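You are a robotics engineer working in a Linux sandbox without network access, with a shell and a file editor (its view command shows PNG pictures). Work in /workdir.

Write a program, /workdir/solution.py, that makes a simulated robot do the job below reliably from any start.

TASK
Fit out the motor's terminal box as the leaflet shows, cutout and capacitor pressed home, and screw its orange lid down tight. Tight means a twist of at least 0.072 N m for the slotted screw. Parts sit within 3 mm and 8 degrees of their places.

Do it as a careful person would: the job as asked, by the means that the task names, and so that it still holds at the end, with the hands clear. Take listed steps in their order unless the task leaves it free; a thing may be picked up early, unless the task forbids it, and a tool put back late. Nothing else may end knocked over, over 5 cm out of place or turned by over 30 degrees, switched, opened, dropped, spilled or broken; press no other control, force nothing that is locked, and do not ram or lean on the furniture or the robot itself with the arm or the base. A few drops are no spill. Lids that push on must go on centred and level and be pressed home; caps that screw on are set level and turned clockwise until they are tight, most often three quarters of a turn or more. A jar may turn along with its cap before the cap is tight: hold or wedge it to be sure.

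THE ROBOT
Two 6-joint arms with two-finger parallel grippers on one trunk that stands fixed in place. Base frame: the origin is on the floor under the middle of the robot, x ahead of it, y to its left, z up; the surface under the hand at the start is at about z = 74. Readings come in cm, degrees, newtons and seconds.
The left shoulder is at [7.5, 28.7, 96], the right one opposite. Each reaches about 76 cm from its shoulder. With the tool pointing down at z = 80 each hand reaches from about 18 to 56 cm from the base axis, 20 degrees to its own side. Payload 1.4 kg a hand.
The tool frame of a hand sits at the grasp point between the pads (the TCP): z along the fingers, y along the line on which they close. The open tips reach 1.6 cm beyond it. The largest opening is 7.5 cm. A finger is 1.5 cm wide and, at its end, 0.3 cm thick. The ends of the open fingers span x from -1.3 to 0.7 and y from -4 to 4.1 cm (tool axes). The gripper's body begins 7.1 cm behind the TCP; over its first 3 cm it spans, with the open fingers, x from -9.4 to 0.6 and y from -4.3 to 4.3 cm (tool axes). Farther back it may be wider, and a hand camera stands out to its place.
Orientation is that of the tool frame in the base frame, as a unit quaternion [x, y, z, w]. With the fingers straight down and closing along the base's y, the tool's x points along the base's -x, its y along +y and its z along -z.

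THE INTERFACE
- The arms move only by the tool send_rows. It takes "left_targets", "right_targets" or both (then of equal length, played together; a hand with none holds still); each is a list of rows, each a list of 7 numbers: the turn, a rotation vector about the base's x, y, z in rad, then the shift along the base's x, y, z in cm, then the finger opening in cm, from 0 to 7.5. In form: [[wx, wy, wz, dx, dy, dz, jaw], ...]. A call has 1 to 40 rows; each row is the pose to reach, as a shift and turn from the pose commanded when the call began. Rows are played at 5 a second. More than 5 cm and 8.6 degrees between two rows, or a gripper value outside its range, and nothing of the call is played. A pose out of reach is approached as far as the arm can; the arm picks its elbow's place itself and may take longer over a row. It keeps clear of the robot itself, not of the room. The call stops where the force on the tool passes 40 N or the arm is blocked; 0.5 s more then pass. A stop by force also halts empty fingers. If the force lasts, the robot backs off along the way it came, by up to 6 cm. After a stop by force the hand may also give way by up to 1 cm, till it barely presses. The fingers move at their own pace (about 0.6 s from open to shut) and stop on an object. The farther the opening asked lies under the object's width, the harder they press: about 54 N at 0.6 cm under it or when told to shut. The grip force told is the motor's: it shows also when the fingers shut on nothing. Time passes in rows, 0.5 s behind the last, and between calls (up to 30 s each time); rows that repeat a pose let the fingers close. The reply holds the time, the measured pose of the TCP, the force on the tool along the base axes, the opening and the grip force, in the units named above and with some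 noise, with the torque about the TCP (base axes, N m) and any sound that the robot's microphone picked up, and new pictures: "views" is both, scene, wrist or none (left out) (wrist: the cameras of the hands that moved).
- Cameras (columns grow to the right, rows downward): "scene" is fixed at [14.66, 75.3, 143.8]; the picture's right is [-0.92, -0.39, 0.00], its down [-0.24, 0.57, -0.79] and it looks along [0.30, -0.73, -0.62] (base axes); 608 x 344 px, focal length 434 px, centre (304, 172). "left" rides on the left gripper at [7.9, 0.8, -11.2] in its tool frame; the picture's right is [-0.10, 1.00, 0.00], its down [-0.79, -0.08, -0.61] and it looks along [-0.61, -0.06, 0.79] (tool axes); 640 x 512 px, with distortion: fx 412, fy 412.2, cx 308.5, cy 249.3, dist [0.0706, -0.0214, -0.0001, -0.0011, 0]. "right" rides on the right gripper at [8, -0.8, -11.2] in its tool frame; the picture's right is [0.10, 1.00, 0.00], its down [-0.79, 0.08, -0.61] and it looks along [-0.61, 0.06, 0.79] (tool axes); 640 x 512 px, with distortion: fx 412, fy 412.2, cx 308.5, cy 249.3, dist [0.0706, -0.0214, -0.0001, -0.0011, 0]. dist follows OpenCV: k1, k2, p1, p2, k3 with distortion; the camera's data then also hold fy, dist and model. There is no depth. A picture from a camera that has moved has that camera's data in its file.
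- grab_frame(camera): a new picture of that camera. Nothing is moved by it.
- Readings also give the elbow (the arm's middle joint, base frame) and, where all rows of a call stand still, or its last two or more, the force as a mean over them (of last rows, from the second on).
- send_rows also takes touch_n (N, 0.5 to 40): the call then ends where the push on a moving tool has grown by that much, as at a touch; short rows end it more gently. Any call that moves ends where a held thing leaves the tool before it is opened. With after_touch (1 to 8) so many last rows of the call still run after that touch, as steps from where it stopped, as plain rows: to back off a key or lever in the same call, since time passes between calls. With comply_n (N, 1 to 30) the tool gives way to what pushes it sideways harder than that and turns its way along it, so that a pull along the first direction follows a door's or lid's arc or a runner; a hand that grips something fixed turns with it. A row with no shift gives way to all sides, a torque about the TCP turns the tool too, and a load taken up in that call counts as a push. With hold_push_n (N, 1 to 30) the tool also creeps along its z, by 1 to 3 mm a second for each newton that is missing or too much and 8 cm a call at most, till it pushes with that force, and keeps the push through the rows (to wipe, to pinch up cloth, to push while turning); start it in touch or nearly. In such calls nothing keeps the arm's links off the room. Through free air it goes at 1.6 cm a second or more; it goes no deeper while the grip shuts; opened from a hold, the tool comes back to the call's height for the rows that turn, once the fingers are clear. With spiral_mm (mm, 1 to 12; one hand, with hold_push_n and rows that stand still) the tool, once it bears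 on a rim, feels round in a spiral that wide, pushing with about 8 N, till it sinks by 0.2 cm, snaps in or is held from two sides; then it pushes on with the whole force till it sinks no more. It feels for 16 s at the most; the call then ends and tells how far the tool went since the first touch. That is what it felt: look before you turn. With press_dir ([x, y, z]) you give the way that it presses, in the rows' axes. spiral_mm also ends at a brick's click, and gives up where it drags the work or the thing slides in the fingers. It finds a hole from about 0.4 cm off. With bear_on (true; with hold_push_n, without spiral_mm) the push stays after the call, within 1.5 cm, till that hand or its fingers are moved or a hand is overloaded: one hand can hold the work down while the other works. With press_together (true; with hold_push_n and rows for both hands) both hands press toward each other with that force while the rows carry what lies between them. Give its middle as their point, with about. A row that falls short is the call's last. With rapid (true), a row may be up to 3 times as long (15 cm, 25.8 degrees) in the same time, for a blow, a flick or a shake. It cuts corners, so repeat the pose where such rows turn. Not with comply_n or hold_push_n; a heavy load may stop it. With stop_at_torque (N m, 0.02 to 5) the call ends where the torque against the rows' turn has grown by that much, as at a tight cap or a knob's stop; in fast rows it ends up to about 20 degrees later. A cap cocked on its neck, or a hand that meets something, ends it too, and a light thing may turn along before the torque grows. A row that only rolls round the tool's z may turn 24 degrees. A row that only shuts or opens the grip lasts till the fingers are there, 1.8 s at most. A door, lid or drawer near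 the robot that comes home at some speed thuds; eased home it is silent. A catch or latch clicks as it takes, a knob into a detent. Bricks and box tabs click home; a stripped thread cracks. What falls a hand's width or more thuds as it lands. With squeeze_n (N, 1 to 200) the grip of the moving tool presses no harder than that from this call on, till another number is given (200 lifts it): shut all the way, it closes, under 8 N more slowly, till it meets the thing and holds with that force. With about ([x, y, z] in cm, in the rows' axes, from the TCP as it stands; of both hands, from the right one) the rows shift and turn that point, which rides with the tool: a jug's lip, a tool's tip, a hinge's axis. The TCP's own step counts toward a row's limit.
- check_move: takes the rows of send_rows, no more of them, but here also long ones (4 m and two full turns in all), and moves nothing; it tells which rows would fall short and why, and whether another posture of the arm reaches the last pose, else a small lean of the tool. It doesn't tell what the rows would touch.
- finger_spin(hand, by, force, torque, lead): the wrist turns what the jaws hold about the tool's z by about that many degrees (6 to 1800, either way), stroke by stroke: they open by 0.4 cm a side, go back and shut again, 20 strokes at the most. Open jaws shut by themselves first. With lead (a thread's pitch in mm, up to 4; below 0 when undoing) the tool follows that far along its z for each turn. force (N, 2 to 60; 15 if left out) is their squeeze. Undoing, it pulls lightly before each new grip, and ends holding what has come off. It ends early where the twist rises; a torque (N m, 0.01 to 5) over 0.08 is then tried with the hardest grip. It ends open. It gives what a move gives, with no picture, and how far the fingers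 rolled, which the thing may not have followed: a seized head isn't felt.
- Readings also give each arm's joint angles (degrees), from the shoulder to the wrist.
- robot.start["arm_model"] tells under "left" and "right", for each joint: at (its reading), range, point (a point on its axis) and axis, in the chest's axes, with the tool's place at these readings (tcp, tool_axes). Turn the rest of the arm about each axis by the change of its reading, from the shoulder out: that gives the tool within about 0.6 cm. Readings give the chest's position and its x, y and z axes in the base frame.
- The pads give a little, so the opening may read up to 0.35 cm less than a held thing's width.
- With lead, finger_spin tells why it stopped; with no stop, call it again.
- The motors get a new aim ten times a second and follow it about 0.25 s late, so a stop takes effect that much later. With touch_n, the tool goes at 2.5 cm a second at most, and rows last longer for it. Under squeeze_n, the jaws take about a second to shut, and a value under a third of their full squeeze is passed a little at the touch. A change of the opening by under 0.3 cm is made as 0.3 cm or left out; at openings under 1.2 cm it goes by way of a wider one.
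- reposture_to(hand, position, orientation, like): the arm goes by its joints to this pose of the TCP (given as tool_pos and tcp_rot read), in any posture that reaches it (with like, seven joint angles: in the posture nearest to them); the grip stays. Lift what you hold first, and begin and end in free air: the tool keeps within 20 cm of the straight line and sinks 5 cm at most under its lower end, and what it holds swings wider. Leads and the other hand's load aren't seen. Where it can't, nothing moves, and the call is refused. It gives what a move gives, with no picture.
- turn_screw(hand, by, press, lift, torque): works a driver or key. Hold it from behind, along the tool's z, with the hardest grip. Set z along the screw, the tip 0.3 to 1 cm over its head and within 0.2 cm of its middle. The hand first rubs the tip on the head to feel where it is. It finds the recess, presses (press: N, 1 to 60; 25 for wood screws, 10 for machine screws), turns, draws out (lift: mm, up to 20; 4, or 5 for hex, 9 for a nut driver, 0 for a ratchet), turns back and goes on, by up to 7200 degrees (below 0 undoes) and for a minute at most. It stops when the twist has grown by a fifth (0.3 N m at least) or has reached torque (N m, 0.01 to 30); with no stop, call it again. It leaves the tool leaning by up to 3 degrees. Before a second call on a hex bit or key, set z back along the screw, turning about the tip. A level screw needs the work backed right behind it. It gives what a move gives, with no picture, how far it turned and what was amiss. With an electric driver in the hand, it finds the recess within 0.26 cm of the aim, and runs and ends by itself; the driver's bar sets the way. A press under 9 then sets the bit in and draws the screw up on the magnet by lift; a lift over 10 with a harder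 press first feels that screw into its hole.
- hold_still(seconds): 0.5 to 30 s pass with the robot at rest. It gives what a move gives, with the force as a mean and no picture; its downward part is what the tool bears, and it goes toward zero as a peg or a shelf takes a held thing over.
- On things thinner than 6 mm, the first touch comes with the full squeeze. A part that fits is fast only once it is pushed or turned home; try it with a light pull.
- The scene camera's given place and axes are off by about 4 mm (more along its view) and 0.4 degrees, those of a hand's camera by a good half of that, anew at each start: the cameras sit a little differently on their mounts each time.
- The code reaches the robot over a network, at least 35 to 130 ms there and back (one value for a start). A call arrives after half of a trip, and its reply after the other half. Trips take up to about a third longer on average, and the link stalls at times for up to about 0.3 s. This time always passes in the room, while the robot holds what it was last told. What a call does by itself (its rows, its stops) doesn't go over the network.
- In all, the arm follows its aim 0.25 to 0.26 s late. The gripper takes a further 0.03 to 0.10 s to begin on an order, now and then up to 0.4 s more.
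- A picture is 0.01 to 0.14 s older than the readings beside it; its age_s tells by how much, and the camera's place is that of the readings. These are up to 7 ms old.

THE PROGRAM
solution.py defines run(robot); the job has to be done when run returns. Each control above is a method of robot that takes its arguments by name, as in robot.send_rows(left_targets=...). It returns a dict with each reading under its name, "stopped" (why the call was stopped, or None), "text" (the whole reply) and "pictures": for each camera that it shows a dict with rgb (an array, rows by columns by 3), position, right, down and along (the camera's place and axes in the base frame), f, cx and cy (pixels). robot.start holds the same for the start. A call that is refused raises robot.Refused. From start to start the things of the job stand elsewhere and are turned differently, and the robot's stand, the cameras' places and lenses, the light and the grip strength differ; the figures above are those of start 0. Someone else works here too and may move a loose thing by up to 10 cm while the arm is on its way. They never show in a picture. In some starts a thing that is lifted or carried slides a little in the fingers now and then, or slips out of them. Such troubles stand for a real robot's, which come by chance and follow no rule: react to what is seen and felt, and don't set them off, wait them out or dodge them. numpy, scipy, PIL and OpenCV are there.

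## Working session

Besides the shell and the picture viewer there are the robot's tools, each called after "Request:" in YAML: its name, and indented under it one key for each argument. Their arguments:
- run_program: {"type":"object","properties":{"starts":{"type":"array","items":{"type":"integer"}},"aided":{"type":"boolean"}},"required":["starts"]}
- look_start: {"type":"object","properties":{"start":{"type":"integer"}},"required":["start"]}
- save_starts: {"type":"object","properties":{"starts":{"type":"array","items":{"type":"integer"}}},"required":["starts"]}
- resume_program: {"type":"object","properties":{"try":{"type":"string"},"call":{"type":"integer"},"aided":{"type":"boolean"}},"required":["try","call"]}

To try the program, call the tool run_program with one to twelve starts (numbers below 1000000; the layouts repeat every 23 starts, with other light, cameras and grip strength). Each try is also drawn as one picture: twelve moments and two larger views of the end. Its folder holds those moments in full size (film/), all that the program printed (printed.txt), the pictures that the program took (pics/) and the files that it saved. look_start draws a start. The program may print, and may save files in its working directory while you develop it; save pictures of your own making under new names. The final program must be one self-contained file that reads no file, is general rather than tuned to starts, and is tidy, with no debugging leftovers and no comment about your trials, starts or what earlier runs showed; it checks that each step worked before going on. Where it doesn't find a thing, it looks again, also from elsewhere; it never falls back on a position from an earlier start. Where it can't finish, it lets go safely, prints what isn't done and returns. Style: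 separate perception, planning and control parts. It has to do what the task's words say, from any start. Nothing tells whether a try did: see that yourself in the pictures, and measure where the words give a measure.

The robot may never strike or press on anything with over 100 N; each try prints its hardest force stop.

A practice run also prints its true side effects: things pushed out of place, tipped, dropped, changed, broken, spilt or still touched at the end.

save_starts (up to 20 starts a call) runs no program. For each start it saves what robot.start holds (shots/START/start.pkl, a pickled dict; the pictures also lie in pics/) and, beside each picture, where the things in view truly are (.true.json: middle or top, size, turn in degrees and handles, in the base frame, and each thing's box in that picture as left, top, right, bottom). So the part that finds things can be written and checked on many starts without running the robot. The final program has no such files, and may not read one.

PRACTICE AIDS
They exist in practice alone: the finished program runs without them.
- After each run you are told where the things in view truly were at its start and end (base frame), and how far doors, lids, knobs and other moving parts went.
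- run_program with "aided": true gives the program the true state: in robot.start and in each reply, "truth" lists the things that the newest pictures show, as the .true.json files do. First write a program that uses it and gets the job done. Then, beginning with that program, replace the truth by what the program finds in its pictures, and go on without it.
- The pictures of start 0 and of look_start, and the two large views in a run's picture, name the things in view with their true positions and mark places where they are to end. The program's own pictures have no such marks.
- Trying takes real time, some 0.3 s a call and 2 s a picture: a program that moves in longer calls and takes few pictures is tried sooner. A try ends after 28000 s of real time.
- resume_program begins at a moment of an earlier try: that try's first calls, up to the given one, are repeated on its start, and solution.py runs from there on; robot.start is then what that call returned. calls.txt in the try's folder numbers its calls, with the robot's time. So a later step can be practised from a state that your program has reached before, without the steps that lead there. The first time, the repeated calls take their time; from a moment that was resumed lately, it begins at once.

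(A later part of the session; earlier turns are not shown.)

```bash
cd /workdir; cat src/70_fitting.py
```

```text
class Load:
    """A part in a hand: its grip is its pose in the tool's frame."""

    def __init__(self, hand, part, grip, width):
        self.hand, self.part, self.grip, self.width = hand, part, grip, width

    def felt(self):
        return -0.36 < self.hand.opening - self.width < 0.25

    def like(self, grip):
        return angle_between(self.grip, grip) < 5 and np.linalg.norm((self.grip - grip)[:3, 3]) < 0.3

    def easiest(self, stations, space, nearer=0.0):
        """The station at which the part is best let go as it is held now, with the fingers allowed nearer to things."""
        eased = [Station(station.pose, station.spare, station.rise, station.touch - nearer) for station in stations]
        return easiest_stop(eased, space, self.grip, self.width)

    def check(self, view, screens=(), least=2.0):
        """Makes sure that the part is still held; returns whether it has moved by more than least pixels."""
        fit = fit_held(view, self.part, self.grip, screens)
        if not self.felt() or fit.share < 0.45:
            raise Trouble(f"the {self.part.name} is not in the fingers as it should be")
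        before = view.tool @ self.grip
        ends = np.array([self.part.low, self.part.high])
        moved = np.abs(view.project(ends, fit.pose) - view.project(ends, before)).max() > least
        if moved:
            self.grip = inverse(view.tool) @ fit.pose
        return moved


class Site:
    """The box, or the lid once it is on, as one arm's camera last saw it, with the parts that are in it."""

    def __init__(self, cell, hand):
        self.cell, self.hand, self.pose = cell, hand, cell.box
        self.shape = CLOSED_BOX if any(part is LID for part, _ in cell.placed) else BOX
        self.parts = [(part.shape, seat) for part, seat in cell.placed if self.shape is BOX or part is SCREW]

    def screens(self):
        return [(shape, self.pose @ seat) for shape, seat in self.parts + [(self.shape, np.eye(4))]]

    def sight(self, held=()):
        """Takes a picture and fits the site's pose to it; held lists shapes and their grips."""
        return self.fit_to(self.hand.look(), held)

    def fit_to(self, view, held=()):
        screens = self.screens()[:-1] + [(shape, view.tool @ grip) for shape, grip in held]
        level = frame(rz(heading(self.pose[:3, 0])), self.pose[:3, 3])
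        known, tilt = (self.pose, 0.7) if self.shape is BOX else (level, 0.25)

        def fit_from(turn, reach):
            start = best_shift(view, self.shape, known @ frame(rz(turn)), reach, screens)
            return fit_shape(view, self.shape, start, belief((tilt, tilt, 0.7), 0.5), (7, 5, 3, 2, 2), screens=screens)

        self.fit = fit_from(0, 1.2)
        if self.fit.share < (0.72 if self.shape is BOX else 0.62):
            pushed = max((fit_from(turn, 2.0) for turn in (-8, -5, -2.5, 0, 2.5, 5, 8)), key=lambda fit: fit.share)
            self.fit = pushed if pushed.share > max(self.fit.share + 0.12, 0.7) and pushed.count > 60 else self.fit
        if self.fit.share < 0.45 or self.fit.count < 25:
            raise Trouble("the box does not look as expected")
        self.pose = self.fit.pose
        if self.fit.share > 0.8 and self.fit.count > 90:
            self.cell.follow_box(self.pose)
        return view


class Approach:
    """A held part on its way to a seat. Offsets are those of its lowest point, in the site's axes."""

    flicker, spread = 2.0, 1.0

    def __init__(self, load, site, station, space, rng):
        self.load, self.hand, self.site, self.station, self.space, self.rng = load, load.hand, site, station, space, rng
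        self.seating, self.doubt, self.first_grip = SEATINGS[load.part], None, load.grip
        self.seat = shift(z=-self.seating.release) @ inverse(site.pose) @ station.pose

    def tool(self, offset):
        return self.site.pose @ shift(*offset) @ self.seat @ inverse(self.load.grip)

    def offset(self):
        foot = [self.load.part.low * Z]
        return (apply(inverse(self.site.pose) @ self.hand.pose @ self.load.grip, foot) - apply(self.seat, foot))[0]

    def sight(self):
        view = self.site.sight([(self.load.part.shape, self.load.grip)])
        if self.load.check(view, self.site.screens(), self.flicker if self.doubt else 2.0) or self.doubt is None:
            sight = unit((view.tool @ self.load.grip - view.pose)[:3, 3]) @ self.site.pose[:3, :3]
            self.doubt = Doubt(sight, self.spread, self.rng)
            if not (self.load.like(self.first_grip) or self.load.easiest([self.station], self.space, 0.3)):
                raise Trouble(f"the {self.load.part.name} has slid too far in the fingers")

    def first_aim(self):
        return np.zeros(3)

    def is_inside(self, aim):
        return (self.offset() - aim)[2] < self.seating.inside

    def work_in(self, command, height):
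        """Pushes straight down on a part that is only part of the way in, and rocks it a little."""
        if height < self.seating.inside:
            return
        for newtons in (3, 6):
            here = self.offset()
            for sway in (0.25 * X, -0.25 * X, 0.25 * Y, -0.25 * Y, 0 * Z):
                self.hand.bear(self.tool(here + sway - 0.3 * Z), (self.site.pose @ self.seat)[:3, 3], newtons, 1)
            if self.offset()[2] < self.seating.inside - 0.25:
                break
        self.sight()

    def find_way_in(self, tries=30):
        """Touches down lightly till the part sinks past the height at which a miss is stopped, correcting the
        command each time by a share of the miss that the camera saw. Returns the command for the seat."""
        seating, entry, doubt = self.seating, max(self.seating.ledges), None
        self.hand.reach(self.tool((0, 0, entry + 0.7)), 0.3)
        self.sight()
        for count in range(tries):
            if doubt is not self.doubt:
                aim = self.first_aim()
                doubt, command, since = self.doubt, self.tool(aim), count
            command[2, 3] = self.tool(aim)[2, 3]
            self.hand.dip(command, *((entry + 0.7, seating.trial) if count > since else (entry + 1, entry + 0.5)))
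            self.sight()
            if (self.offset() - aim)[2] < entry - 0.2 and np.linalg.norm(self.offset()[:2]) < 0.5:
                self.work_in(command, (self.offset() - aim)[2])
            last, miss, inside = aim, self.offset() - aim, self.is_inside(aim)
            aside = np.linalg.norm(miss[:2])
            if inside and aside < 0.5 and abs(miss[1]) < seating.slack * (1 + count / 10):
                return command
            if not inside and count > since and doubt is self.doubt:
                self.doubt.stopped_at(self.offset(), seating.ledges)
                aim, miss = self.doubt.aim(self.rng), miss * min(1.0, 0.5 / aside)
            command[:3, 3] += self.site.pose[:3, :3] @ (aim - last - max(0.4, 1 / (1 + 0.4 * (count - since))) * miss)
        raise Trouble(f"the {self.load.part.name} does not go in")

    def lower(self, command):
        """Lowers the part that has found its way in, and pushes on it."""
        if self.seating.push:
            heights = np.arange(self.seating.trial, -0.1, -0.3)
            self.hand.follow([self.hand.arm.solve(shift(z=z) @ command) for z in (*heights, -0.1)])
        for newtons in np.arange(3, self.seating.push + 1, 3):
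            if not self.hand.snapped:
                self.hand.bear(shift(z=-0.1) @ command, (self.site.pose @ self.seat)[:3, 3], newtons)
        self.hand.ease()

    def go_in(self):
        self.sight()
        self.lower(self.find_way_in())


class HeldTooDeep(Trouble):
    """A screw does not stand out far enough from the fingertips."""


class Threading(Approach):
    """A screw on its way through the lid into the box. The pictures don't tell its height well, so that is felt,
    and it is let go only when it stands in the thread."""

    flicker, spread, groundings = 4.0, 1.7, 0

    def first_aim(self):
        """Touches the lid beside the hole."""
        beside = 0.4 * np.sign(self.seat[:3, 3]) * (1, 1, 0)
        command = self.tool(beside)
        self.hand.dip(command, SHANK_LENGTH + 1, SHANK_LENGTH + 0.5)
        self.sight()
        command[:2, 3] -= self.site.pose[:2, :2] @ (self.offset() - beside)[:2]
        self.hand.dip(command, SHANK_LENGTH + 0.7, self.seating.trial - 0.1)
        self.sight()
        self.doubt.stopped_at(self.offset(), self.seating.ledges)
        return self.doubt.aim(self.rng)

    def is_inside(self, aim):
        """Whether the screw is surely past the box's rim, or likely so with the fingertips down on the lid."""
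        chance = self.doubt.chance_below(self.offset()[2], min(self.seating.ledges) - 0.08)
        grounded = lowest_point(inverse(self.site.pose) @ self.hand.pose, self.hand.opening) < LID_PLATE + 0.1
        self.groundings += grounded and chance <= 0.4
        if self.groundings > 2:
            raise HeldTooDeep("the fingertips meet the lid before the screw is in")
        return chance > (0.4 if grounded else 0.9)

    def work_in(self, command, height):
        self.hand.follow([self.hand.arm.solve(shift(z=z) @ command) for z in (0.4, 0.2, 0.0, 0.0)])
        self.sight()


class Covering(Approach):
    """The lid on its way onto the box. It hides the box, which is therefore sighted from beside it."""

    def lookouts(self):
        """Offsets at which the box is in sight: on both sides of it where the arm can get there."""
        offsets = np.array([(x, 0, self.seating.above) for x in (-5.5, 5.5, -4, 4)])
        tools = np.array([self.tool(offset) for offset in offsets])
        cost = sum(self.space.work_cost(shift(z=z) @ tools, self.load.width) for z in (0, 1))
        if not np.isfinite(cost).any():
            raise Trouble("the box cannot be seen past the lid")
        return offsets[np.isfinite(cost)][:2]

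    def aim_from(self, lookouts):
        poses = []
        for offset in lookouts:
            self.hand.reach(self.tool(offset + Z))
            self.hand.dip(self.tool(offset), 1, 0)
            self.sight()
            poses.append(self.site.pose)
        self.site.pose = poses[0] @ from_twist(twist(inverse(poses[0]) @ poses[-1]) / 2)
        self.hand.reach(self.tool(self.seating.above * Z))

    def hover(self):
        """The command that brings the lid right over the box, as it lies in the fingers after that."""
        for _ in range(4):
            command = self.hand.land(self.tool(0 * Z), 1.7, 0.9)
            if not self.load.check(self.hand.look()):
                return command
        raise Trouble("the lid keeps sliding in the fingers")

    def set_on(self, command):
        """Lowers the lid till its lips are between the walls, and a little to one side if they land on these.
        Returns whether that worked."""
        asides, aim = itertools.cycle((0.1, -0.1, 0.2, -0.2, 0.0)), 0.0
        for count in range(11):
            self.hand.dip(command, 1.5, self.seating.trial)
            x, y, z = self.offset()
            inside = z < self.seating.inside + 0.006 * count
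            if inside and abs(y) < self.seating.slack * (1 + count / 3):
                return True
            if not inside and count % 2 and self.load.check(self.hand.look(), least=4.0):
                break
            aim, gain = x if inside else next(asides) if abs(x - aim) < 0.06 else aim, max(0.7 - 0.1 * count, 0.4)
            command = shift(*self.site.pose[:3, :3] @ (0.7 * (aim - x), -gain * y, 0)) @ command
        self.hand.reach(shift(z=self.seating.above) @ self.hand.pose, 0.3)
        return False

    def go_in(self):
        for _ in range(3):
            self.load.check(self.hand.look())
            self.aim_from(self.lookouts())
            if self.set_on(self.hover()):
                return
        raise Trouble("the lid does not go onto the box")


class Driver:
    """Turns one screw home with the fingertips, stroke by stroke."""

    def __init__(self, site, hole, tools):
        self.site, self.hand, self.hole, self.tools = site, site.hand, hole, tools
        self.commands, self.sure, self.press = None, 0, STROKE_PRESS

    def miss(self):
        """How far the fingertips are from where a stroke begins."""
        return (apply(self.hand.pose, [TIP_Z * Z]) - apply(self.site.pose @ self.tools[0], [TIP_Z * Z]))[0]

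    def take_hold(self):
        """Comes down around the head and shuts the fingers on it; the camera checks the first landings."""
        hand = self.hand
        for count in range(8):
            hand.dip(self.commands[0], STROKE_LIFT, -self.press)
            if self.sure < 2 or np.linalg.norm(self.miss()[:2]) > 0.15:
                self.site.sight()
                miss = self.miss()
                self.commands[:, :2, 3] -= (0.8 if count == self.sure == 0 else 0.5) * miss[:2]
                self.commands[:, 2, 3] = (self.site.pose @ self.tools)[:, 2, 3]
                self.sure = self.sure + 1 if np.linalg.norm(miss[:2]) < 0.12 else 0
                if np.linalg.norm(miss[:2]) > 0.2:
                    continue
                if miss[2] > 0.25 and self.press < 0.6:
                    self.press += 0.1
            hand.set_jaw(0)
            if 0.6 < hand.opening < 1.1:
                return
            self.sure = 0
            self.let_go(0)
        raise Trouble("a screw's head cannot be gripped")

    def let_go(self, step):
        """Opens the fingers at a step of the stroke. Shut ones rise first, lest they wedge between head and hood."""
        if self.hand.opening < 0.6:
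            self.hand.follow([self.hand.arm.solve(shift(z=STROKE_LIFT) @ self.commands[step])] * 3)
        self.hand.set_jaw(STROKE_OPENING)

    def stroke(self):
        """One turn and the way back; returns the degrees turned and whether the twist ended the turn."""
        hand, tight = self.hand, False
        self.take_hold()
        postures = hand.arm.solve(shift(z=-self.press) @ self.commands)
        try:
            hand.follow([*postures[1:], postures[-1]], stop_at_torque=TIGHT_TORQUE)
        except Stopped as stop:
            tight, self.sure = "torque" in str(stop), min(self.sure, 1)
        reached = int(np.argmin(np.linalg.norm(postures - hand.posture, axis=1)))
        turned, held = 5.0 * reached, hand.opening > 0.6
        self.let_go(reached)
        hand.follow(hand.arm.solve(shift(z=STROKE_LIFT) @ self.commands[[reached, *range(reached, -1, -1)]]))
        return turned * held, tight and held and turned < 45

    def tighten(self, degrees):
        """Strokes till the twist has stopped two of them in a row; False if these degrees don't lead to that."""
        self.site.sight()
        self.commands, stops = self.site.pose @ self.tools, 0
        while degrees > 0 and stops < 2:
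            turned, tight = self.stroke()
            degrees, stops = degrees - max(turned, 30), stops + 1 if tight else 0
        return stops == 2


class Fitter(Workcell):
    """Takes the parts from the bench and puts them into their places."""

    def __init__(self, robot):
        super().__init__(robot)
        self.aimed, self.depths, self.manner = None, collections.defaultdict(float), None

    def grip_deeper(self, by):
        """Changes how far the fingertips go past a screw's head when they come as they did last time."""
        self.depths[self.manner] = np.clip(self.depths[self.manner] + by, -0.3, 0.3)

    def touch_down(self, hand, thing, move):
        """Sets the open fingertips on the bench, which tells how far away that is, and then around a thing: the
        nearer to their lowest corner, the less they have to keep clear of the place that it goes to."""
        lean = (thing.pose @ move.tool)[2, 0]
        self.manner = hand.name, lean > 0
        grasp = move.tool @ shift(x=lean * (0.25 * (lean > 0) + 0.42 * (not move.final) + 2 * self.depths[self.manner]))
        command = thing.pose @ grasp
        for count in range(7):
            hand.dip(command, 1.5, -0.5 if count else -0.7)
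            thing.pose = pose = find_at_fingertips(hand.look(), thing)
            miss = (pose @ grasp - hand.pose)[:2, 3]
            if np.hypot(*miss @ rz(heading(hand.pose[:3, 1]))[:2, :2] * (0.45, 1)) < 0.1 + 0.025 * count:
                return
            command = frame((pose @ grasp)[:3, :3], (*(command[:2, 3] + miss / (1 + 0.3 * count)), (pose @ grasp)[2, 3]))
        raise Trouble(f"the fingers do not get around the {thing.part.name}")

    def pick(self, thing, move):
        hand, part = self.hands[move.hand], thing.part
        hand.jaw = move.opening
        self.travel(hand, hand.arm.solve(shift(z=BENCH_RISE) @ thing.pose @ move.tool))
        pose = find_again(hand.look(), thing)
        if pose is None:
            if thing.on_box():
                self.lose(thing)
            raise Trouble(f"the {part.name} is no longer where it was")
        thing.pose = pose
        if part is SCREW:
            self.touch_down(hand, thing, move)
        else:
            hand.settle(shift(z=0.8) @ pose @ move.tool, (0.1, 0.1, 0.3), 3)
            hand.reach(pose @ move.tool, 0.3)
        self.load = self.pinch_askew(hand, thing, move) if move.askew else self.grip_squarely(hand, thing, move)
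        by_an_edge = part is SCREW and hand.opening < 0.735 and self.depths[self.manner] < 0.2
        if by_an_edge or not self.load.felt():
            if part is SCREW:
                self.grip_deeper(0.12)
            self.let_go(BENCH_RISE, BENCH_SPARE)
            raise Trouble(f"the fingers did not close on the {part.name} as they should")
        self.loose.remove(thing)
        hand.reach(shift(z=BENCH_RISE) @ hand.pose)
        hand.rest()
        if not move.askew:
            self.load.check(hand.look(), least=0.0)

    def grip_squarely(self, hand, thing, move):
        grip = move.grip.copy()
        grip[[0, 2], 3] = (inverse(hand.pose) @ thing.pose)[[0, 2], 3]
        hand.set_jaw(0)
        return Load(hand, thing.part, grip, move.width)

    def pinch_askew(self, hand, thing, move):
        """Shuts the jaws while the tool sinks, so that the lower finger stays down."""
        posture = hand.arm.solve(shift(z=-move.sink - 0.3 * (thing.part is not LID)) @ hand.pose)
        hand.jaw = (move.opening + move.width) / 2
        hand.send([hand.command + posture - hand.posture], 0.2)
        hand.set_jaw(0)
        return Load(hand, thing.part, move.grip, max(hand.opening, 0.7))

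    def let_go(self, rise, spare):
        hand, width = self.load.hand, max(self.load.width, self.load.hand.opening)
        hand.set_jaw(width + spare)
        self.load = None
        hand.reach(shift(z=rise) @ hand.pose, 0.3)
        hand.rest()

    def free_stop(self):
        """The station on the bench at which the held part is set down most easily."""
        load, space = self.load, self.space(self.load.hand)
        stops = bench_stops(load.part, range(min(len(load.part.rests), len(FLAT_RESTS))), space, self.clutter, self.box)
        tight = [Station(stop.pose, 0.5, stop.rise, -0.3) for stop in stops]
        for options in (stops, tight, [any_way_up(stop, load.part, load.grip, load.width) for stop in stops]):
            stop = load.easiest(options, space)
            if stop:
                return stop
        raise Missing(f"there is no room to set the {load.part.name} down")

    def put_down(self, station=None):
        """Sets the held part down on the bench: at this station if the part lies well in the fingers for that."""
        load, hand = self.load, self.load.hand
        for _ in range(3):
            station, grip = station or self.free_stop(), load.grip
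            self.travel(hand, hand.arm.solve(shift(z=station.rise) @ station.pose @ inverse(grip)))
            with contextlib.suppress(Trouble):
                load.check(hand.look())
            if not load.felt():
                raise Trouble(f"the {load.part.name} has slipped out of the fingers")
            if load.like(grip) or load.easiest([station], self.space(hand), 0.4):
                break
            station = None
        else:
            raise Trouble(f"the {load.part.name} keeps sliding in the fingers")
        hand.reach(shift(z=-0.7) @ station.pose @ inverse(load.grip), 0.15)
        hand.ease()
        rest = int(np.argmax([rest[2, :3] @ station.pose[2, :3] for rest in load.part.rests]))
        self.loose.append(Thing(load.part, rest, hand.pose @ load.grip))
        self.let_go(station.rise, station.spare)

    def insert(self, station):
        """Sets the held part into its seat and lets go. The site and the seat that it aims at are kept."""
        hand, kind = self.load.hand, {LID: Covering, SCREW: Threading}.get(self.load.part, Approach)
        approach = kind(self.load, Site(self, hand), station, self.space(hand), self.rng)
        self.travel(hand, hand.arm.solve(approach.tool(approach.seating.above * Z)))
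        hand.snapped, self.aimed = False, (approach.site, approach.seat)
        try:
            approach.go_in()
        except HeldTooDeep:
            self.grip_deeper(-0.15)
            raise
        self.let_go(station.rise, station.spare)

    def poise(self, place, newtons, opening, yaws):
        """Brings the fingertips over a place in the box's frame. Returns the hand, the tool's pose with them at
        the place, and where that is."""
        plan = plan_press([self.space(hand) for hand in self.usable], self.box @ shift(*place), newtons, opening, yaws)
        if plan is None:
            raise Missing("the fingertips cannot get to it")
        hand, tool = self.hands[plan[0]], inverse(self.box) @ plan[1]
        hand.jaw, site = opening, Site(self, hand)
        self.travel(hand, hand.arm.solve(shift(z=3) @ self.box @ tool))
        site.sight()
        hand.settle(shift(z=0.9) @ site.pose @ tool, (0.08, 0.08, 0.2), 3)
        return hand, site.pose @ tool, apply(site.pose, [place])[0]

    def centre_capacitor(self, seat):
        """Slides the capacitor along its clips by shutting the fingers lightly on its two ends."""
        hand, tool, _ = self.poise(seat[:3, 3] + 0.7 * Z, 0, FULL_OPENING, (0, 180))
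        hand.settle(tool, (0.15, 0.06, 0.15), 3)
        hand.set_jaw(2 * CAPACITOR.high[1] - 0.2, 5)
        hand.set_jaw(FULL_OPENING)
        hand.reach(shift(z=3) @ tool, 0.3)

    def press_home(self, part, seat):
        """Presses on a part's top with the fingertips, harder and harder till it is heard to snap."""
        opening, sunk = (1.4, 0.25) if part is CAPACITOR else (0.0, 0.0)
        yaws = [yaw for yaw in range(0, 360, 10) if not opening or abs(wrap(yaw - 90, 180)) <= 30]
        hand, tool, top = self.poise(seat[:3, 3] + (part.high - sunk) * Z, HARDEST_PRESS, opening, yaws)
        hand.snapped = False
        hand.reach(shift(z=-0.25) @ tool, 0.15)
        with contextlib.suppress(Stopped):
            for newtons in np.arange(4, HARDEST_PRESS + 1, 3):
                if not hand.snapped:
                    hand.bear(shift(z=-0.25) @ tool, top, newtons)
        hand.follow([hand.arm.solve(tool)], 0.5)
        hand.reach(shift(z=3) @ tool, 0.3)
        return hand.snapped

    def goals(self, part, seats):
        """The stations at which a part is let go over these seats."""
        seating, (spare, touch) = SEATINGS[part], {LID: (1.2, 0.1), SCREW: (0.7, 0.0)}.get(part, (0.5, 0.1))
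        rise, steepest = seating.above - seating.release, 45 if part is SCREW else 90
        return [Station(self.box @ shift(z=seating.release) @ seat, spare, rise, touch, steepest) for seat in seats]

    def plan(self, thing, goals):
        """The first move that brings a loose part towards one of the goals, or None."""
        part, spaces = thing.part, [self.space(hand, thing) for hand in self.usable]
        stops = functools.partial(bench_stops, part, range(thing.rest % len(FLAT_RESTS) + 1), spaces[0], self.clutter, self.box)
        moves = plan_moves(part, on_bench(part, thing.pose), goals, stops, spaces)
        return moves[0] if moves else plan_fetch(thing, stops(), spaces, self.rng)

    def next_move(self, thing, goals):
        """Plans a move. Where there is none, more looks clear the map, and then its margins are cut."""
        views = []
        for self.clutter.slack in (0.0, 0.0, 0.7, 1.5):
            move = self.plan(thing, goals)
            if move:
                return move
            views.append(self.look_at(thing.pose[:3, 3], 25, views))
            self.study(views[-1:])
        raise Missing(f"the {thing.part.name} lies where it cannot be gripped")

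    def target(self, move, goals):
        """The station that a move can end at, given how the part truly lies in the fingers; or None."""
        if self.load.like(move.grip):
            return move.target
        stations, nearer = (goals, 0.12) if move.final else ([move.target], 0.4)
        return self.load.easiest(stations, self.space(self.load.hand), nearer)

    def recover(self):
        """After trouble: lifts the hand clear and, if it still holds a part, sets that down on the bench."""
        for hand in self.out:
            with contextlib.suppress(Stopped):
                if not self.load and hand.jaw < hand.opening - 0.3:
                    hand.set_jaw(hand.opening + 0.8)
                if hand.opening < hand.jaw - 0.5 and hand.opening < 1.5:
                    hand.set_jaw(0)
                hand.lead = np.zeros(6)
                hand.reach(shift(z=np.clip(RIM_Z + 5 - hand.pose[2, 3], 0, 3)) @ hand.pose, 0.3)
                hand.rest()
        if self.load and self.load.hand.opening > 0.25:
            self.put_down()
        elif self.load:
            self.lost.append(self.load.hand.pose[:3, 3])
            self.load = None
```

```bash
cd /workdir; cat src/80_steps.py
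```

```text
class Job(Fitter):
    """The leaflet's steps, each tried till it is seen to have worked."""

    def __init__(self, robot):
        super().__init__(robot)
        self.holes = [frame(pos=hole + LID_PLATE * Z) for hole in HOLES]

    def persist(self, step, tries=10):
        """Does a step, and starts it over after any trouble that may be mended."""
        for attempt in range(tries):
            try:
                if attempt:
                    self.recover()
                return step()
            except Trouble as trouble:
                if isinstance(trouble, Missing) or attempt == tries - 1:
                    raise
                print(f"Trying again: {trouble}.")
            finally:
                if self.clutter:
                    self.clutter.slack = 0.0

    def look_over(self):
        self.persist(self.survey, 3)
        self.map_bench(list(PARTS) + [SCREW] * (len(self.holes) - 1))

    def bring(self, part, seats):
        """Fetches a part, if need be by way of other places on the bench, and sets it into one of the seats."""
        goals = self.goals(part, seats)
        for _ in range(6):
            thing = self.locate(part)
            move = self.next_move(thing, goals)
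            self.pick(thing, move)
            station = self.target(move, goals)
            if station and move.final:
                self.insert(station)
                return
            self.put_down(station)
        raise Trouble(f"the {part.name} does not get any nearer to its place")

    def sightings_of(self, place, distance, count=3, near=None, **wishes):
        """Pictures of a place in the box's frame from several sides, each with the site fitted to it. If a hand
        is near a site, its picture comes first."""
        views = []
        if near:
            with contextlib.suppress(Trouble):
                yield near.sight(), near
        for _ in range(count):
            views.append(self.look_at(apply(self.box, [place])[0], distance, views, **wishes))
            site = Site(self, self.hands[views[-1].hand])
            with contextlib.suppress(Trouble):
                yield site.fit_to(views[-1]), site

    def seated(self, part, site, seat):
        """How far a part is from its seat, or None if it isn't there. Pictures that show it near its seat have to
        outnumber those that show it well away."""
        votes, tolerance = 0, {CAPACITOR: (0.3, 0.8, 0.45), SCREW: (0.45, 0.45, 0.6)}.get(part, (0.3, 0.3, 0.45))
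        for view, site in self.sightings_of(seat[:3, 3], 18, 4, site):
            pose = find_seated(view, part, site.pose @ seat, site.screens())
            if pose is not None:
                offset = (inverse(site.pose) @ pose - seat)[:3, 3]
                miss = np.linalg.norm(offset / tolerance)
                votes += int(miss < 1) - int(miss > 1.5)
                if votes > 0:
                    return offset
        return None

    def install(self, part, seats):
        """Sets a part into one of the seats, unless it has dropped into one in a try that went wrong. Returns
        the seat, how far the part is from it, and whether it has snapped."""
        for fresh in (False, True):
            if fresh:
                self.bring(part, seats)
            if self.aimed:
                site, seat = self.aimed[0], self.aimed[1] @ shift(z=SCREW_STANDS * (part is SCREW))
                snapped, offset = site.hand.snapped and fresh, self.seated(part, site if fresh else None, seat)
                self.aimed = None
                if offset is not None:
                    self.placed.append((part, seat))
                    return seat, offset, snapped
        self.lost.append(self.box[:3, 3])
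        raise Trouble(f"the {part.name} is not in its place")

    def fit(self, part):
        seat, offset, snapped = self.persist(functools.partial(self.install, part, part.seats))
        off_centre = itertools.chain([abs(offset[1]) > 0.15], itertools.repeat(True))

        def press():
            if part is CAPACITOR and next(off_centre):
                self.centre_capacitor(seat)
            if not self.press_home(part, seat):
                raise Trouble(f"the {part.name} has not snapped home")

        if SEATINGS[part].snaps and not snapped:
            self.persist(press, 4)

    def lid_offset(self):
        """The lid's pose in the box's frame, seen from the side; None if no picture shows it on the box."""
        views = []
        for _ in range(4):
            views.append(self.look_at(self.box[:3, 3] - Z, 22, views, self.box[:3, 0], 72, apply(self.box, WALLS.points)))
            offset = lid_on_box(views[-1], self.box)
            if offset is not None:
                return offset
        return None

    def cover(self):
        """Puts the lid on, and lifts and sets it again till its holes are over the box's."""
        aim = np.eye(4)
        for count in range(6):
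            self.bring(LID, [aim @ seat for seat in LID.seats])
            self.aimed = None
            self.placed.append((LID, np.eye(4)))
            offset = self.lid_offset()
            if offset is not None and abs(offset[1, 3]) < LID_PLAY + 0.02 * count and offset[2, 3] < LID_LIP / 2:
                self.holes = [shift(y=-offset[1, 3]) @ hole for hole in self.holes]
                return
            self.placed.pop()
            self.loose.append(Thing(LID, 0, self.box))
            self.loose[-1].pose = self.box @ (np.eye(4) if offset is None else offset)
            aim = aim if offset is None or abs(offset[1, 3]) > 0.25 else shift(y=-0.7 * offset[1, 3]) @ aim
        raise Trouble("the lid does not sit squarely on the box")

    def screw_in(self, hole):
        """The entry of the screw that stands in a hole, among the placed parts; or None."""
        return next((p for p in self.placed if p[0] is SCREW and np.allclose(hole[:2, 3], p[1][:2, 3])), None)

    def start_screw(self):
        free = [hole for hole in self.holes if not self.screw_in(hole)]
        self.install(SCREW, [hole @ turn for hole in free for turn in SCREW.seats])

    def screw_height(self, hole):
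        """How high a screw's head stands over the lid, seen from the side; None if no picture shows it."""
        for view, site in self.sightings_of(hole[:3, 3], 15, along=self.box[:3, 1], steepest=65):
            height = head_height(view, site.pose @ hole, site.screens())
            if height is not None:
                return height
        return None

    def tighten(self, hole):
        screw = self.screw_in(hole)
        if screw is None:
            raise Missing("there is no screw in this hole")
        others = [entry for entry in self.placed if entry is not screw]
        self.placed = others
        try:
            plan = plan_strokes([self.space(hand) for hand in self.usable], (self.box @ hole)[:3, 3])
            if plan is None:
                raise Missing("the screw cannot be reached for turning")
            hand = self.hands[plan[0]]
            hand.jaw = STROKE_OPENING
            self.travel(hand, hand.arm.solve(shift(z=STROKE_LIFT + 1) @ plan[1][0]))
            tight = Driver(Site(self, hand), hole, inverse(self.box) @ plan[1]).tighten(1.4 * SCREW_TURN)
            hand.reach(shift(z=1.5) @ hand.pose)
            height = self.screw_height(hole)
        finally:
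            self.placed = others + [screw]
        if not tight or height is None or height > SCREW_SEATED + 0.15:
            raise Trouble("a screw is not yet tight on the lid")
        self.placed = others + [(SCREW, hole @ shift(z=SCREW_SEATED))]

    def steps(self):
        """Each step's name, the step, and whether the later ones depend on it."""
        yield "look over the bench", self.look_over, True
        for part in FITTINGS:
            yield f"fit the {part.name}", functools.partial(self.fit, part), True
        yield "put the lid on", functools.partial(self.persist, self.cover), True
        for number in range(len(self.holes)):
            yield f"set screw {number + 1}", functools.partial(self.persist, self.start_screw), False
        for number in (0, 3, 1, 2):
            turn = functools.partial(self.tighten, self.holes[number])
            yield f"tighten the screw in hole {number + 1}", functools.partial(self.persist, turn, 4), False

    def withdraw(self):
        """Sets down what a hand still holds and takes both arms away from the work."""
        for step in (self.recover, *(functools.partial(self.park, hand) for hand in self.hands.values())):
            try:
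                self.persist(step, 3)
            except Trouble as trouble:
                print(f"While withdrawing: {trouble}.")


def run(robot):
    job, undone, blocked = Job(robot), [], False
    for name, step, needed in job.steps():
        try:
            if not blocked:
                step()
                continue
        except Trouble as trouble:
            print(f"Could not {name}: {trouble}.")
            job.withdraw()
            blocked = needed or job.load is not None
        undone.append(name)
    job.withdraw()
    print("Not done: " + "; ".join(undone) + "." if undone else "The box is fitted out and its lid is screwed down.")
```

```bash
cd /workdir; cat src/50_control.py src/60_job.py
```

```text
# ======================================================================================
# Control of one arm. Poses and postures are true ones: the readings corrected by the calibration.
# ======================================================================================

PLAY, STRAIGHTEST_ELBOW = np.radians([1.1, 28.0])


class Trouble(Exception):
    """A step went wrong in a way that looking again and starting over may mend."""


class Stopped(Trouble):
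    """The robot ended a call early."""


class Missing(Trouble):
    """A part was not found, or something else is wrong that starting over will not mend."""


class Hand:
    def __init__(self, robot, name):
        self.robot, self.name = robot, name
        self.told, self.arm, self.mount, self.wood = Arm(name), Arm(name), CAMERA_MOUNT[name], None
        self.snapped, self.anchored = False, True
        self.take(robot.start)
        self.command, self.lead = self.read.copy(), np.zeros(6)
        self.jaw = float(np.clip(self.opening, 0, FULL_OPENING))

    def take(self, reply):
        """Fuses the rounded joint angles and the rounded tool pose of a reply."""
        name, side = self.name, 1 if self.name == "left" else -1
        angles = np.radians(reply[name + "_joint angles"])[[0, 1, 3, 4, 5, 6]]
        joints = (angles - (0, 0, 0, 0, np.pi / 2, 0)) * (-side, 1, 1, 1, side, side)
        tool = frame(Rotation.from_quat(reply[name + "_tcp_rot"]).as_matrix(), reply[name + "_tool_pos"])
        model = self.told.forward(joints)
        miss = np.r_[log_rot(tool[:3, :3] @ model[:3, :3].T), tool[:3, 3] - model[:3, 3], np.zeros(6)]
        scale = np.r_[[1e-3] * 3, [7e-3] * 3, [6e-4] * 6]
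        rows = np.vstack([self.told.jacobian(joints), np.eye(6)]) / scale[:, None]
        self.read = joints + np.linalg.lstsq(rows, miss / scale, rcond=None)[0]
        self.opening, self.force = reply[name + "_opening"], np.array(reply[name + "_force"])
        self.reply = reply

    @property
    def posture(self):
        return self.read + self.arm.error(self.read)

    @property
    def pose(self):
        return self.arm.forward(self.posture)

    def play(self, commands, jaws, **options):
        """Plays one row for each command (joint angles as they are read)."""
        origin, tools = self.told.forward(self.command), self.told.forward(np.array(commands))
        rows = np.c_[log_rot(tools[:, :3, :3] @ origin[:3, :3].T), tools[:, :3, 3] - origin[:3, 3], jaws]
        try:
            self.take(self.robot.send_rows(**{self.name + "_targets": rows.tolist()}, **options))
        except self.robot.Refused as refusal:
            raise Stopped(f"a move was refused ({refusal})") from refusal
        self.command, self.jaw = commands[-1], jaws[-1]
        self.snapped |= "snap" in self.reply["text"] or "click" in self.reply["text"]
        if self.reply["stopped"] or "out of reach" in self.reply["text"]:
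            reason = self.reply["stopped"] or f"a pose was out of the {self.name} arm's reach"
            self.anchor()
            raise Stopped(reason)

    def anchor(self):
        """Commands the pose that is read. Rows count from the commanded pose, which a stop leaves unknown."""
        self.command, self.lead, self.anchored = self.read.copy(), np.zeros(6), False
        tool = self.told.forward(self.command)
        pose = {"position": tool[:3, 3].tolist(), "orientation": Rotation.from_matrix(tool[:3, :3]).as_quat().tolist()}
        with contextlib.suppress(self.robot.Refused):
            self.take(self.robot.reposture_to(hand=self.name, like=list(self.reply[self.name + "_joint angles"]), **pose))
            self.anchored = not self.reply["stopped"]

    def send(self, commands, pace=1.0, **options):
        """Goes through commands, split into rows of a length that the robot takes. The elbow is kept bent, as a
        stretched arm neither keeps its course nor reads forces well."""
        rows, last = [], self.command
        for command in commands:
            command = command + max(STRAIGHTEST_ELBOW - command[2], 0) * np.array([0, -0.5, 1, -0.5, 0, 0])
            probe = self.told.forward(last + (command - last) * np.linspace(0, 1, 9)[:, None])
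            length = np.linalg.norm(np.diff(probe[:, :3, 3], axis=0), axis=1).max() * 8 / 3.5
            turn = max(angle_between(probe[:-1], probe[1:]).max() * 8 / 8.0, np.degrees(np.abs(command - last).max()) / 9.0)
            count = int(max(length, turn) / pace) + 1
            rows += [last + (command - last) * k / count for k in range(1, count + 1)]
            last = command
        for first in range(0, len(rows), 20):
            self.play(rows[first : first + 20], [self.jaw] * len(rows[first : first + 20]), **options)

    def rest(self, rows=2):
        self.send([self.command] * rows)

    def follow(self, postures, pace=1.0, **options):
        self.send([q - self.arm.error(q - self.arm.offsets) + self.lead for q in postures], pace, **options)

    def reach(self, pose, pace=0.5, **options):
        """Goes straight to a pose."""
        here = self.pose
        turn, way = log_rot(pose[:3, :3] @ here[:3, :3].T), pose[:3, 3] - here[:3, 3]
        count = int(max(np.linalg.norm(way) / 3.0, np.degrees(np.linalg.norm(turn)) / 6.0) / pace) + 1
        shares = np.arange(1, count + 1) / count
        poses = np.array([frame(exp_rot(s * turn) @ here[:3, :3], here[:3, 3] + s * way) for s in shares])
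        self.follow(self.arm.solve(poses), **options)

    def settle(self, pose, tolerance=(0.08, 0.08, 0.2), tries=4, point=(0, 0, TIP_Z)):
        """Goes to a pose in free air and corrects the command till the arm has come to rest close to it."""
        goal = self.arm.solve(pose)
        for _ in range(tries):
            self.reach(pose)
            miss = (apply(pose, [point]) - apply(self.pose, [point]))[0]
            if np.all(np.abs(miss) < tolerance) and angle_between(pose, self.pose) < 1.0:
                return True
            self.lead = np.clip(self.lead + 0.7 * (goal - self.posture), -0.08, 0.08)
        return False

    def dip(self, pose, high, low):
        """Rises to one height over a pose and comes straight down to another. Every joint comes in from the same
        side each time, so that friction and play shift the landing by the same amount."""
        line = self.arm.solve(np.array([shift(z=z) @ pose for z in np.linspace(high, low, int((high - low) / 0.25) + 2)]))
        way = (line[0] - line[-1]) / (high - low)
        aside = np.where(way > 0, 1, -1) * np.maximum(PLAY - 0.7 * np.abs(way), 0) * (1, 0.3, 0, 0, 1, 1)
        self.lead = np.zeros(6)
        self.follow([line[0], line[0] + aside, line[0] + aside, line[0] + 0.3 * aside, line[0], *line, line[-1]])

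    def land(self, pose, high, low, tries=6):
        """Dips over a pose till the readings say that the tool is right above it; returns the pose commanded."""
        command = pose
        for count in range(tries):
            self.dip(command, high, low)
            miss = twist(inverse(self.pose) @ shift(z=low) @ pose)
            if np.linalg.norm(miss * (6, 6, 6, 1, 1, 0.4)) < 0.05 + 0.015 * count:
                break
            command = command @ from_twist(miss / (1 + 0.3 * count))
        return command

    def bear(self, pose, point, newtons, rows=2):
        """Pushes straight down at a point: each joint is commanded on by as much as it gives under that load."""
        posture = self.arm.solve(pose)
        self.follow([posture + self.arm.give(posture, point, newtons)] * rows, 0.5)

    def ease(self):
        """Takes back whatever the arm presses with."""
        self.lead = np.zeros(6)
        self.follow([self.posture], 0.5)

    def set_jaw(self, opening, squeeze=200):
        self.jaw = float(np.clip(opening, 0, FULL_OPENING))
        self.send([self.command], squeeze_n=squeeze)

    def look(self):
        view = View(self.robot.grab_frame(camera=self.name)["pictures"][self.name])
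        view.read = self.told.solve(view.pose @ inverse(CAMERA_MOUNT[self.name]))
        view.hand, view.opening = self.name, self.opening
        return self.place(view)

    def place(self, view):
        """Gives one of this hand's views the camera pose that the present calibration implies."""
        view.tool = self.arm.forward(view.read + self.arm.error(view.read))
        view.pose, view.wood = view.tool @ self.mount, self.wood
        view.blind = view.paint(finger_shape(view.opening, np.vstack([FINGER, FINGER_ROOT[1:]])), view.tool, 3)
        view.blind[BODY_ROW:] = True
        return view


# ======================================================================================
# The job.
# ======================================================================================

PARKED = {"left": np.radians([50, -25, 105, 70, 0, 0]), "right": np.radians([-50, -25, 105, 70, 0, 0])}
ABOVE_ALL = TABLE_Z + 22
HARDEST_PRESS, TIGHT_TORQUE, STROKE_PRESS = 37, 0.12, 0.25


class Workcell:
    """The two arms and all that is known about the bench; moves the arms through free air and looks."""

    def __init__(self, robot):
        self.robot, self.rng = robot, np.random.default_rng(0)
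        self.hands = {name: Hand(robot, name) for name in HANDS}
        self.usable, self.out = list(self.hands.values()), list(self.hands.values())
        self.box, self.clutter, self.scene = None, None, None
        self.loose, self.placed, self.views, self.sightings = [], [], [], {}
        self.load, self.lost = None, []

    def space(self, hand, without=None, planned=True):
        """The room for a hand, with the other arm parked or, if not planned ahead, where it is."""
        other = next(h for h in self.hands.values() if h is not hand)
        things = arm_obstacles(other.arm, PARKED[other.name] if planned else other.posture, FULL_OPENING)
        if self.box is not None:
            things += motor_obstacles(self.box)
        if self.clutter is None:
            return Space(hand.arm, things, ABOVE_ALL)
        things += [o for part, seat in self.placed for o in part_obstacles(part, self.box @ seat)]
        things += [o for thing in self.loose if thing is not without for o in part_obstacles(thing.part, thing.pose)]
        return Space(hand.arm, things + [self.clutter])

    def drive(self, hand, posture):
        if not hand.anchored:
            hand.anchor()
        balls = hand_balls(hand.name, max(hand.jaw, hand.opening))
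        if self.load and self.load.hand is hand:
            balls = np.vstack([balls, carried_balls(self.load.part, self.load.grip)])
        path = plan_path(self.space(hand, planned=False), hand.posture, posture, balls, self.rng)
        if path is None:
            raise Trouble(f"no free path for the {hand.name} arm")
        hand.lead = np.zeros(6)
        hand.follow([*path, posture, posture, posture])

    def park(self, hand):
        if hand in self.out:
            self.drive(hand, PARKED[hand.name])
            self.out.remove(hand)

    def travel(self, hand, posture):
        """Moves a hand to a posture, with the other one out of the way."""
        for other in [h for h in self.out if h is not hand]:
            self.park(other)
        self.out = [hand]
        self.drive(hand, posture)

    def visit(self, hand, postures):
        """Takes a picture from each of the postures that can be reached."""
        hand.jaw, views = FULL_OPENING, []
        for posture in tour(postures, hand.posture):
            try:
                self.travel(hand, posture)
            except Trouble:
                continue
            views.append(hand.look())
        return views

    def view_box(self, hand, count):
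        space, middle = self.space(hand), self.box[:3, 3] - Z
        for distances in ((21, 32), (30, 45)):
            postures, cost = viewpoints(space, middle, distances, self.rng, 55, keep=1500)
            if len(postures) > 10:
                break
        used = [view.read for view, fit in self.sightings.items() if fit and view.hand == hand.name]
        self.views += self.visit(hand, spread_out(postures, cost, count, used))

    def calibrate(self):
        """Fits both arms' models and the box's pose to all pictures so far."""
        for hand in self.hands.values():
            own = [view for view in self.views if view.hand == hand.name]
            if len(own) > 2:
                hand.mount = find_mount(own[-12:])
        for view in self.views:
            if view not in self.sightings:
                fit = sight_box(self.hands[view.hand].place(view))
                self.sightings[view] = fit and Fit(inverse(view.pose) @ fit.pose, fit.information)
        seen = {view: fit for view, fit in self.sightings.items() if fit}
        if not seen:
            raise Trouble("the terminal box is not where it was seen")
        poses = np.array([view.pose @ fit.pose for view, fit in seen.items()])
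        apart = np.linalg.norm(poses[:, None, :3, 3] - poses[:, :3, 3], axis=2) + angle_between(poses[:, None], poses) / 3
        middle = int(apart.sum(1).argmin())
        seen = dict(item for item, near in zip(seen.items(), apart[middle] < 12) if near)
        self.box = frame(rz(heading(poses[middle, :3, 0])), (*poses[middle, :2, 3], RIM_Z))
        rows = [(view.hand, view.read, self.hands[view.hand].mount @ fit.pose, fit) for view, fit in seen.items()]
        arms, self.box, misses = calibrate(rows, self.box)
        for hand in self.hands.values():
            hand.arm = arms[hand.name]
            hand.wood = wood_colour([view for view in self.views if view.hand == hand.name], self.box)
        for view in self.views:
            self.hands[view.hand].place(view)
        good = [row[0] for row, miss in zip(rows, misses) if miss < 6]
        self.usable = [hand for hand in self.hands.values() if good.count(hand.name) > 1]
        return misses

    def find_box(self):
        """Looks for the box with the scene camera and, if that doesn't show it, with the hands' cameras."""
        self.scene = View(self.robot.grab_frame(camera="scene")["pictures"]["scene"])
        score, pose = max((search_box(v) for v in (self.scene, View(self.robot.start["pictures"]["scene"]))), key=first)
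        for bearing in (0, -35, 35, -70, 70):
            for hand in self.hands.values():
                if score > 0.45:
                    self.box = pose
                    return
                self.views += self.visit(hand, [np.radians([bearing, -15, 85, 70, 0, 0])])
                score, pose = search_box(self.views[-1])
        raise Trouble("the terminal box was not found")

    def follow_box(self, seen):
        """Takes over a sighting of the box that differs by more than the calibration's errors: it was pushed."""
        if abs(wrap(heading(seen[:3, 0]) - heading(self.box[:3, 0]))) > 1.5 or np.linalg.norm((seen - self.box)[:2, 3]) > 1.1:
            self.box = frame(rz(heading(seen[:3, 0])), (*seen[:2, 3], RIM_Z))

    def bench_points(self, spacing=4.0, radius=44.0):
        steps = np.arange(-radius, radius + 1, spacing)
        points = np.array([(x, y, 0) for x in steps for y in steps if np.hypot(x, y) < radius])
        points += (*self.box[:2, 3], TABLE_Z)
        reach = np.min([np.linalg.norm(points[:, :2] - base[:2], axis=1) for base in ARM_BASE.values()], 0)
        return points[(reach < 78) & (points[:, 0] > -15)]

    def lenses(self):
        return {view.hand: view for view in self.views if view.opening > FULL_OPENING - 0.5}

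    def survey(self):
        for hand in self.hands.values():
            self.park(hand)
        self.find_box()
        for hand in self.hands.values():
            self.view_box(hand, 5)
        self.calibrate()
        spaces = [self.space(hand) for hand in self.usable]
        sweep = plan_sweep(spaces, self.lenses(), self.views, self.bench_points(), self.box, self.rng)
        for hand in sorted(self.usable, key=lambda h: h not in self.out):
            self.views += self.visit(hand, sweep[hand.name])
        self.calibrate()

    def map_bench(self, wanted):
        self.clutter, self.loose = Clutter(self.box), []
        self.take_stock(self.study(self.views), wanted)

    def study(self, views):
        """Enters pictures into the map, and returns the groups of spots that they show."""
        spots = []
        for view in views:
            self.clutter.carve(view)
            spots += find_spots(view, self.box)
        self.clutter.rebuild()
        return group_spots([spot for spot in spots if self.clutter.on_top(spot.place)])

    def take_stock(self, groups, wanted):
        found = assign([g for g in groups if not any(thing.shows_as(g[0]) for thing in self.loose)], wanted, self.box)
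        for thing in found:
            self.clutter.explained[thing] = self.clutter.footprint(thing.part.shape, thing.pose)
        self.clutter.rebuild()
        self.loose += found
        return found

    def look_at(self, place, distance, earlier=(), along=None, steepest=50.0, show=None):
        """A picture of a place from a side unlike those of earlier ones. If possible it is taken along a level
        direction, either way, and shows some given points past the fingers."""

        def judge(lens, cameras):
            sights = unit(place - cameras[:, :3, 3])
            cost = sum(3 * np.exp(-8 * np.sum((sights - unit(place - view.pose[:3, 3])) ** 2, 1)) for view in earlier)
            if along is not None:
                cost -= 8 * np.minimum(np.abs(sights @ along), 0.9 * np.sin(np.radians(steepest)))
            if show is not None:
                cost += 8 * np.mean(~lens.sees(lens.lens(apply(inverse(cameras), show)), 10), 1)
            return cost

        for distances in ((distance, 1.3 * distance), (1.3 * distance, 2 * distance), (2 * distance, 2 * distance + 20)):
            options = []
            for hand in self.usable:
                own = functools.partial(judge, self.lenses()[hand.name])
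                postures, cost = viewpoints(self.space(hand), place, distances, self.rng, steepest, own)
                cost += 0.01 * np.linalg.norm((postures - hand.posture) * JOINT_REACH, axis=1) + 0.4 * (hand not in self.out)
                options += [(cost[k], hand, postures[k]) for k in np.argsort(cost)[:2]]
            for _, hand, posture in sorted(options, key=first):
                seen = self.visit(hand, [posture])
                if seen:
                    return seen[0]
        raise Trouble(f"no view of {np.round(place[:2])} can be had")

    def inspect(self, thing):
        """Looks at a loose part from close by till it is clear how it lies; returns whether it is still there."""
        part, views, spots, seen = thing.part, [], [], None
        if thing.on_box():
            return True
        for _ in range(4):
            along = thing.pose[:3, 1] if part is CAPACITOR else None
            views.append(self.look_at(thing.pose[:3, 3], max(17, 3.2 * part.radius), views, along))
            spots += [g[0] for g in self.study(views[-1:]) if thing.shows_as(g[0])]
            seen = spots and recognise(sorted(spots, key=lambda spot: -spot.clearness), part, self.box)
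            if seen and seen.score > 0.6 and seen.lead > (0.1 if part is CAPACITOR else 0.03):
                break
            if not seen and len(views) > 1:
                break
        if not seen or seen.score < 0.55:
            self.lose(thing)
            return False
        thing.rest, thing.pose = seen.rest, seen.pose
        return True

    def lose(self, thing):
        self.loose.remove(thing)
        self.lost.append(thing.pose[:3, 3])
        self.clutter.explained.pop(thing, None)
        self.clutter.rebuild()

    def search(self, part):
        """Looks for a part around the place where something was lost, and then all over the bench."""
        views = []
        while self.lost:
            place = np.array([*self.lost.pop()[:2], TABLE_Z])
            for _ in range(3):
                with contextlib.suppress(Trouble):
                    views.append(self.look_at(place, 28, views))
                if self.take_stock(self.study(views), [part]):
                    return
        sweep = plan_sweep([self.space(h) for h in self.usable], self.lenses(), views, self.bench_points(), self.box, self.rng)
        for hand in sorted(self.usable, key=lambda h: h not in self.out):
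            views += self.visit(hand, sweep[hand.name])
        self.take_stock(self.study(views), [part])

    def locate(self, part):
        """A loose part of this kind that has just been seen from close by."""
        for searches in range(4):
            if searches:
                self.search(part)
            for thing in sorted((t for t in self.loose if t.part is part), key=lambda t: -t.score):
                if self.inspect(thing):
                    return thing
        raise Missing(f"no {part.name} was found")
```

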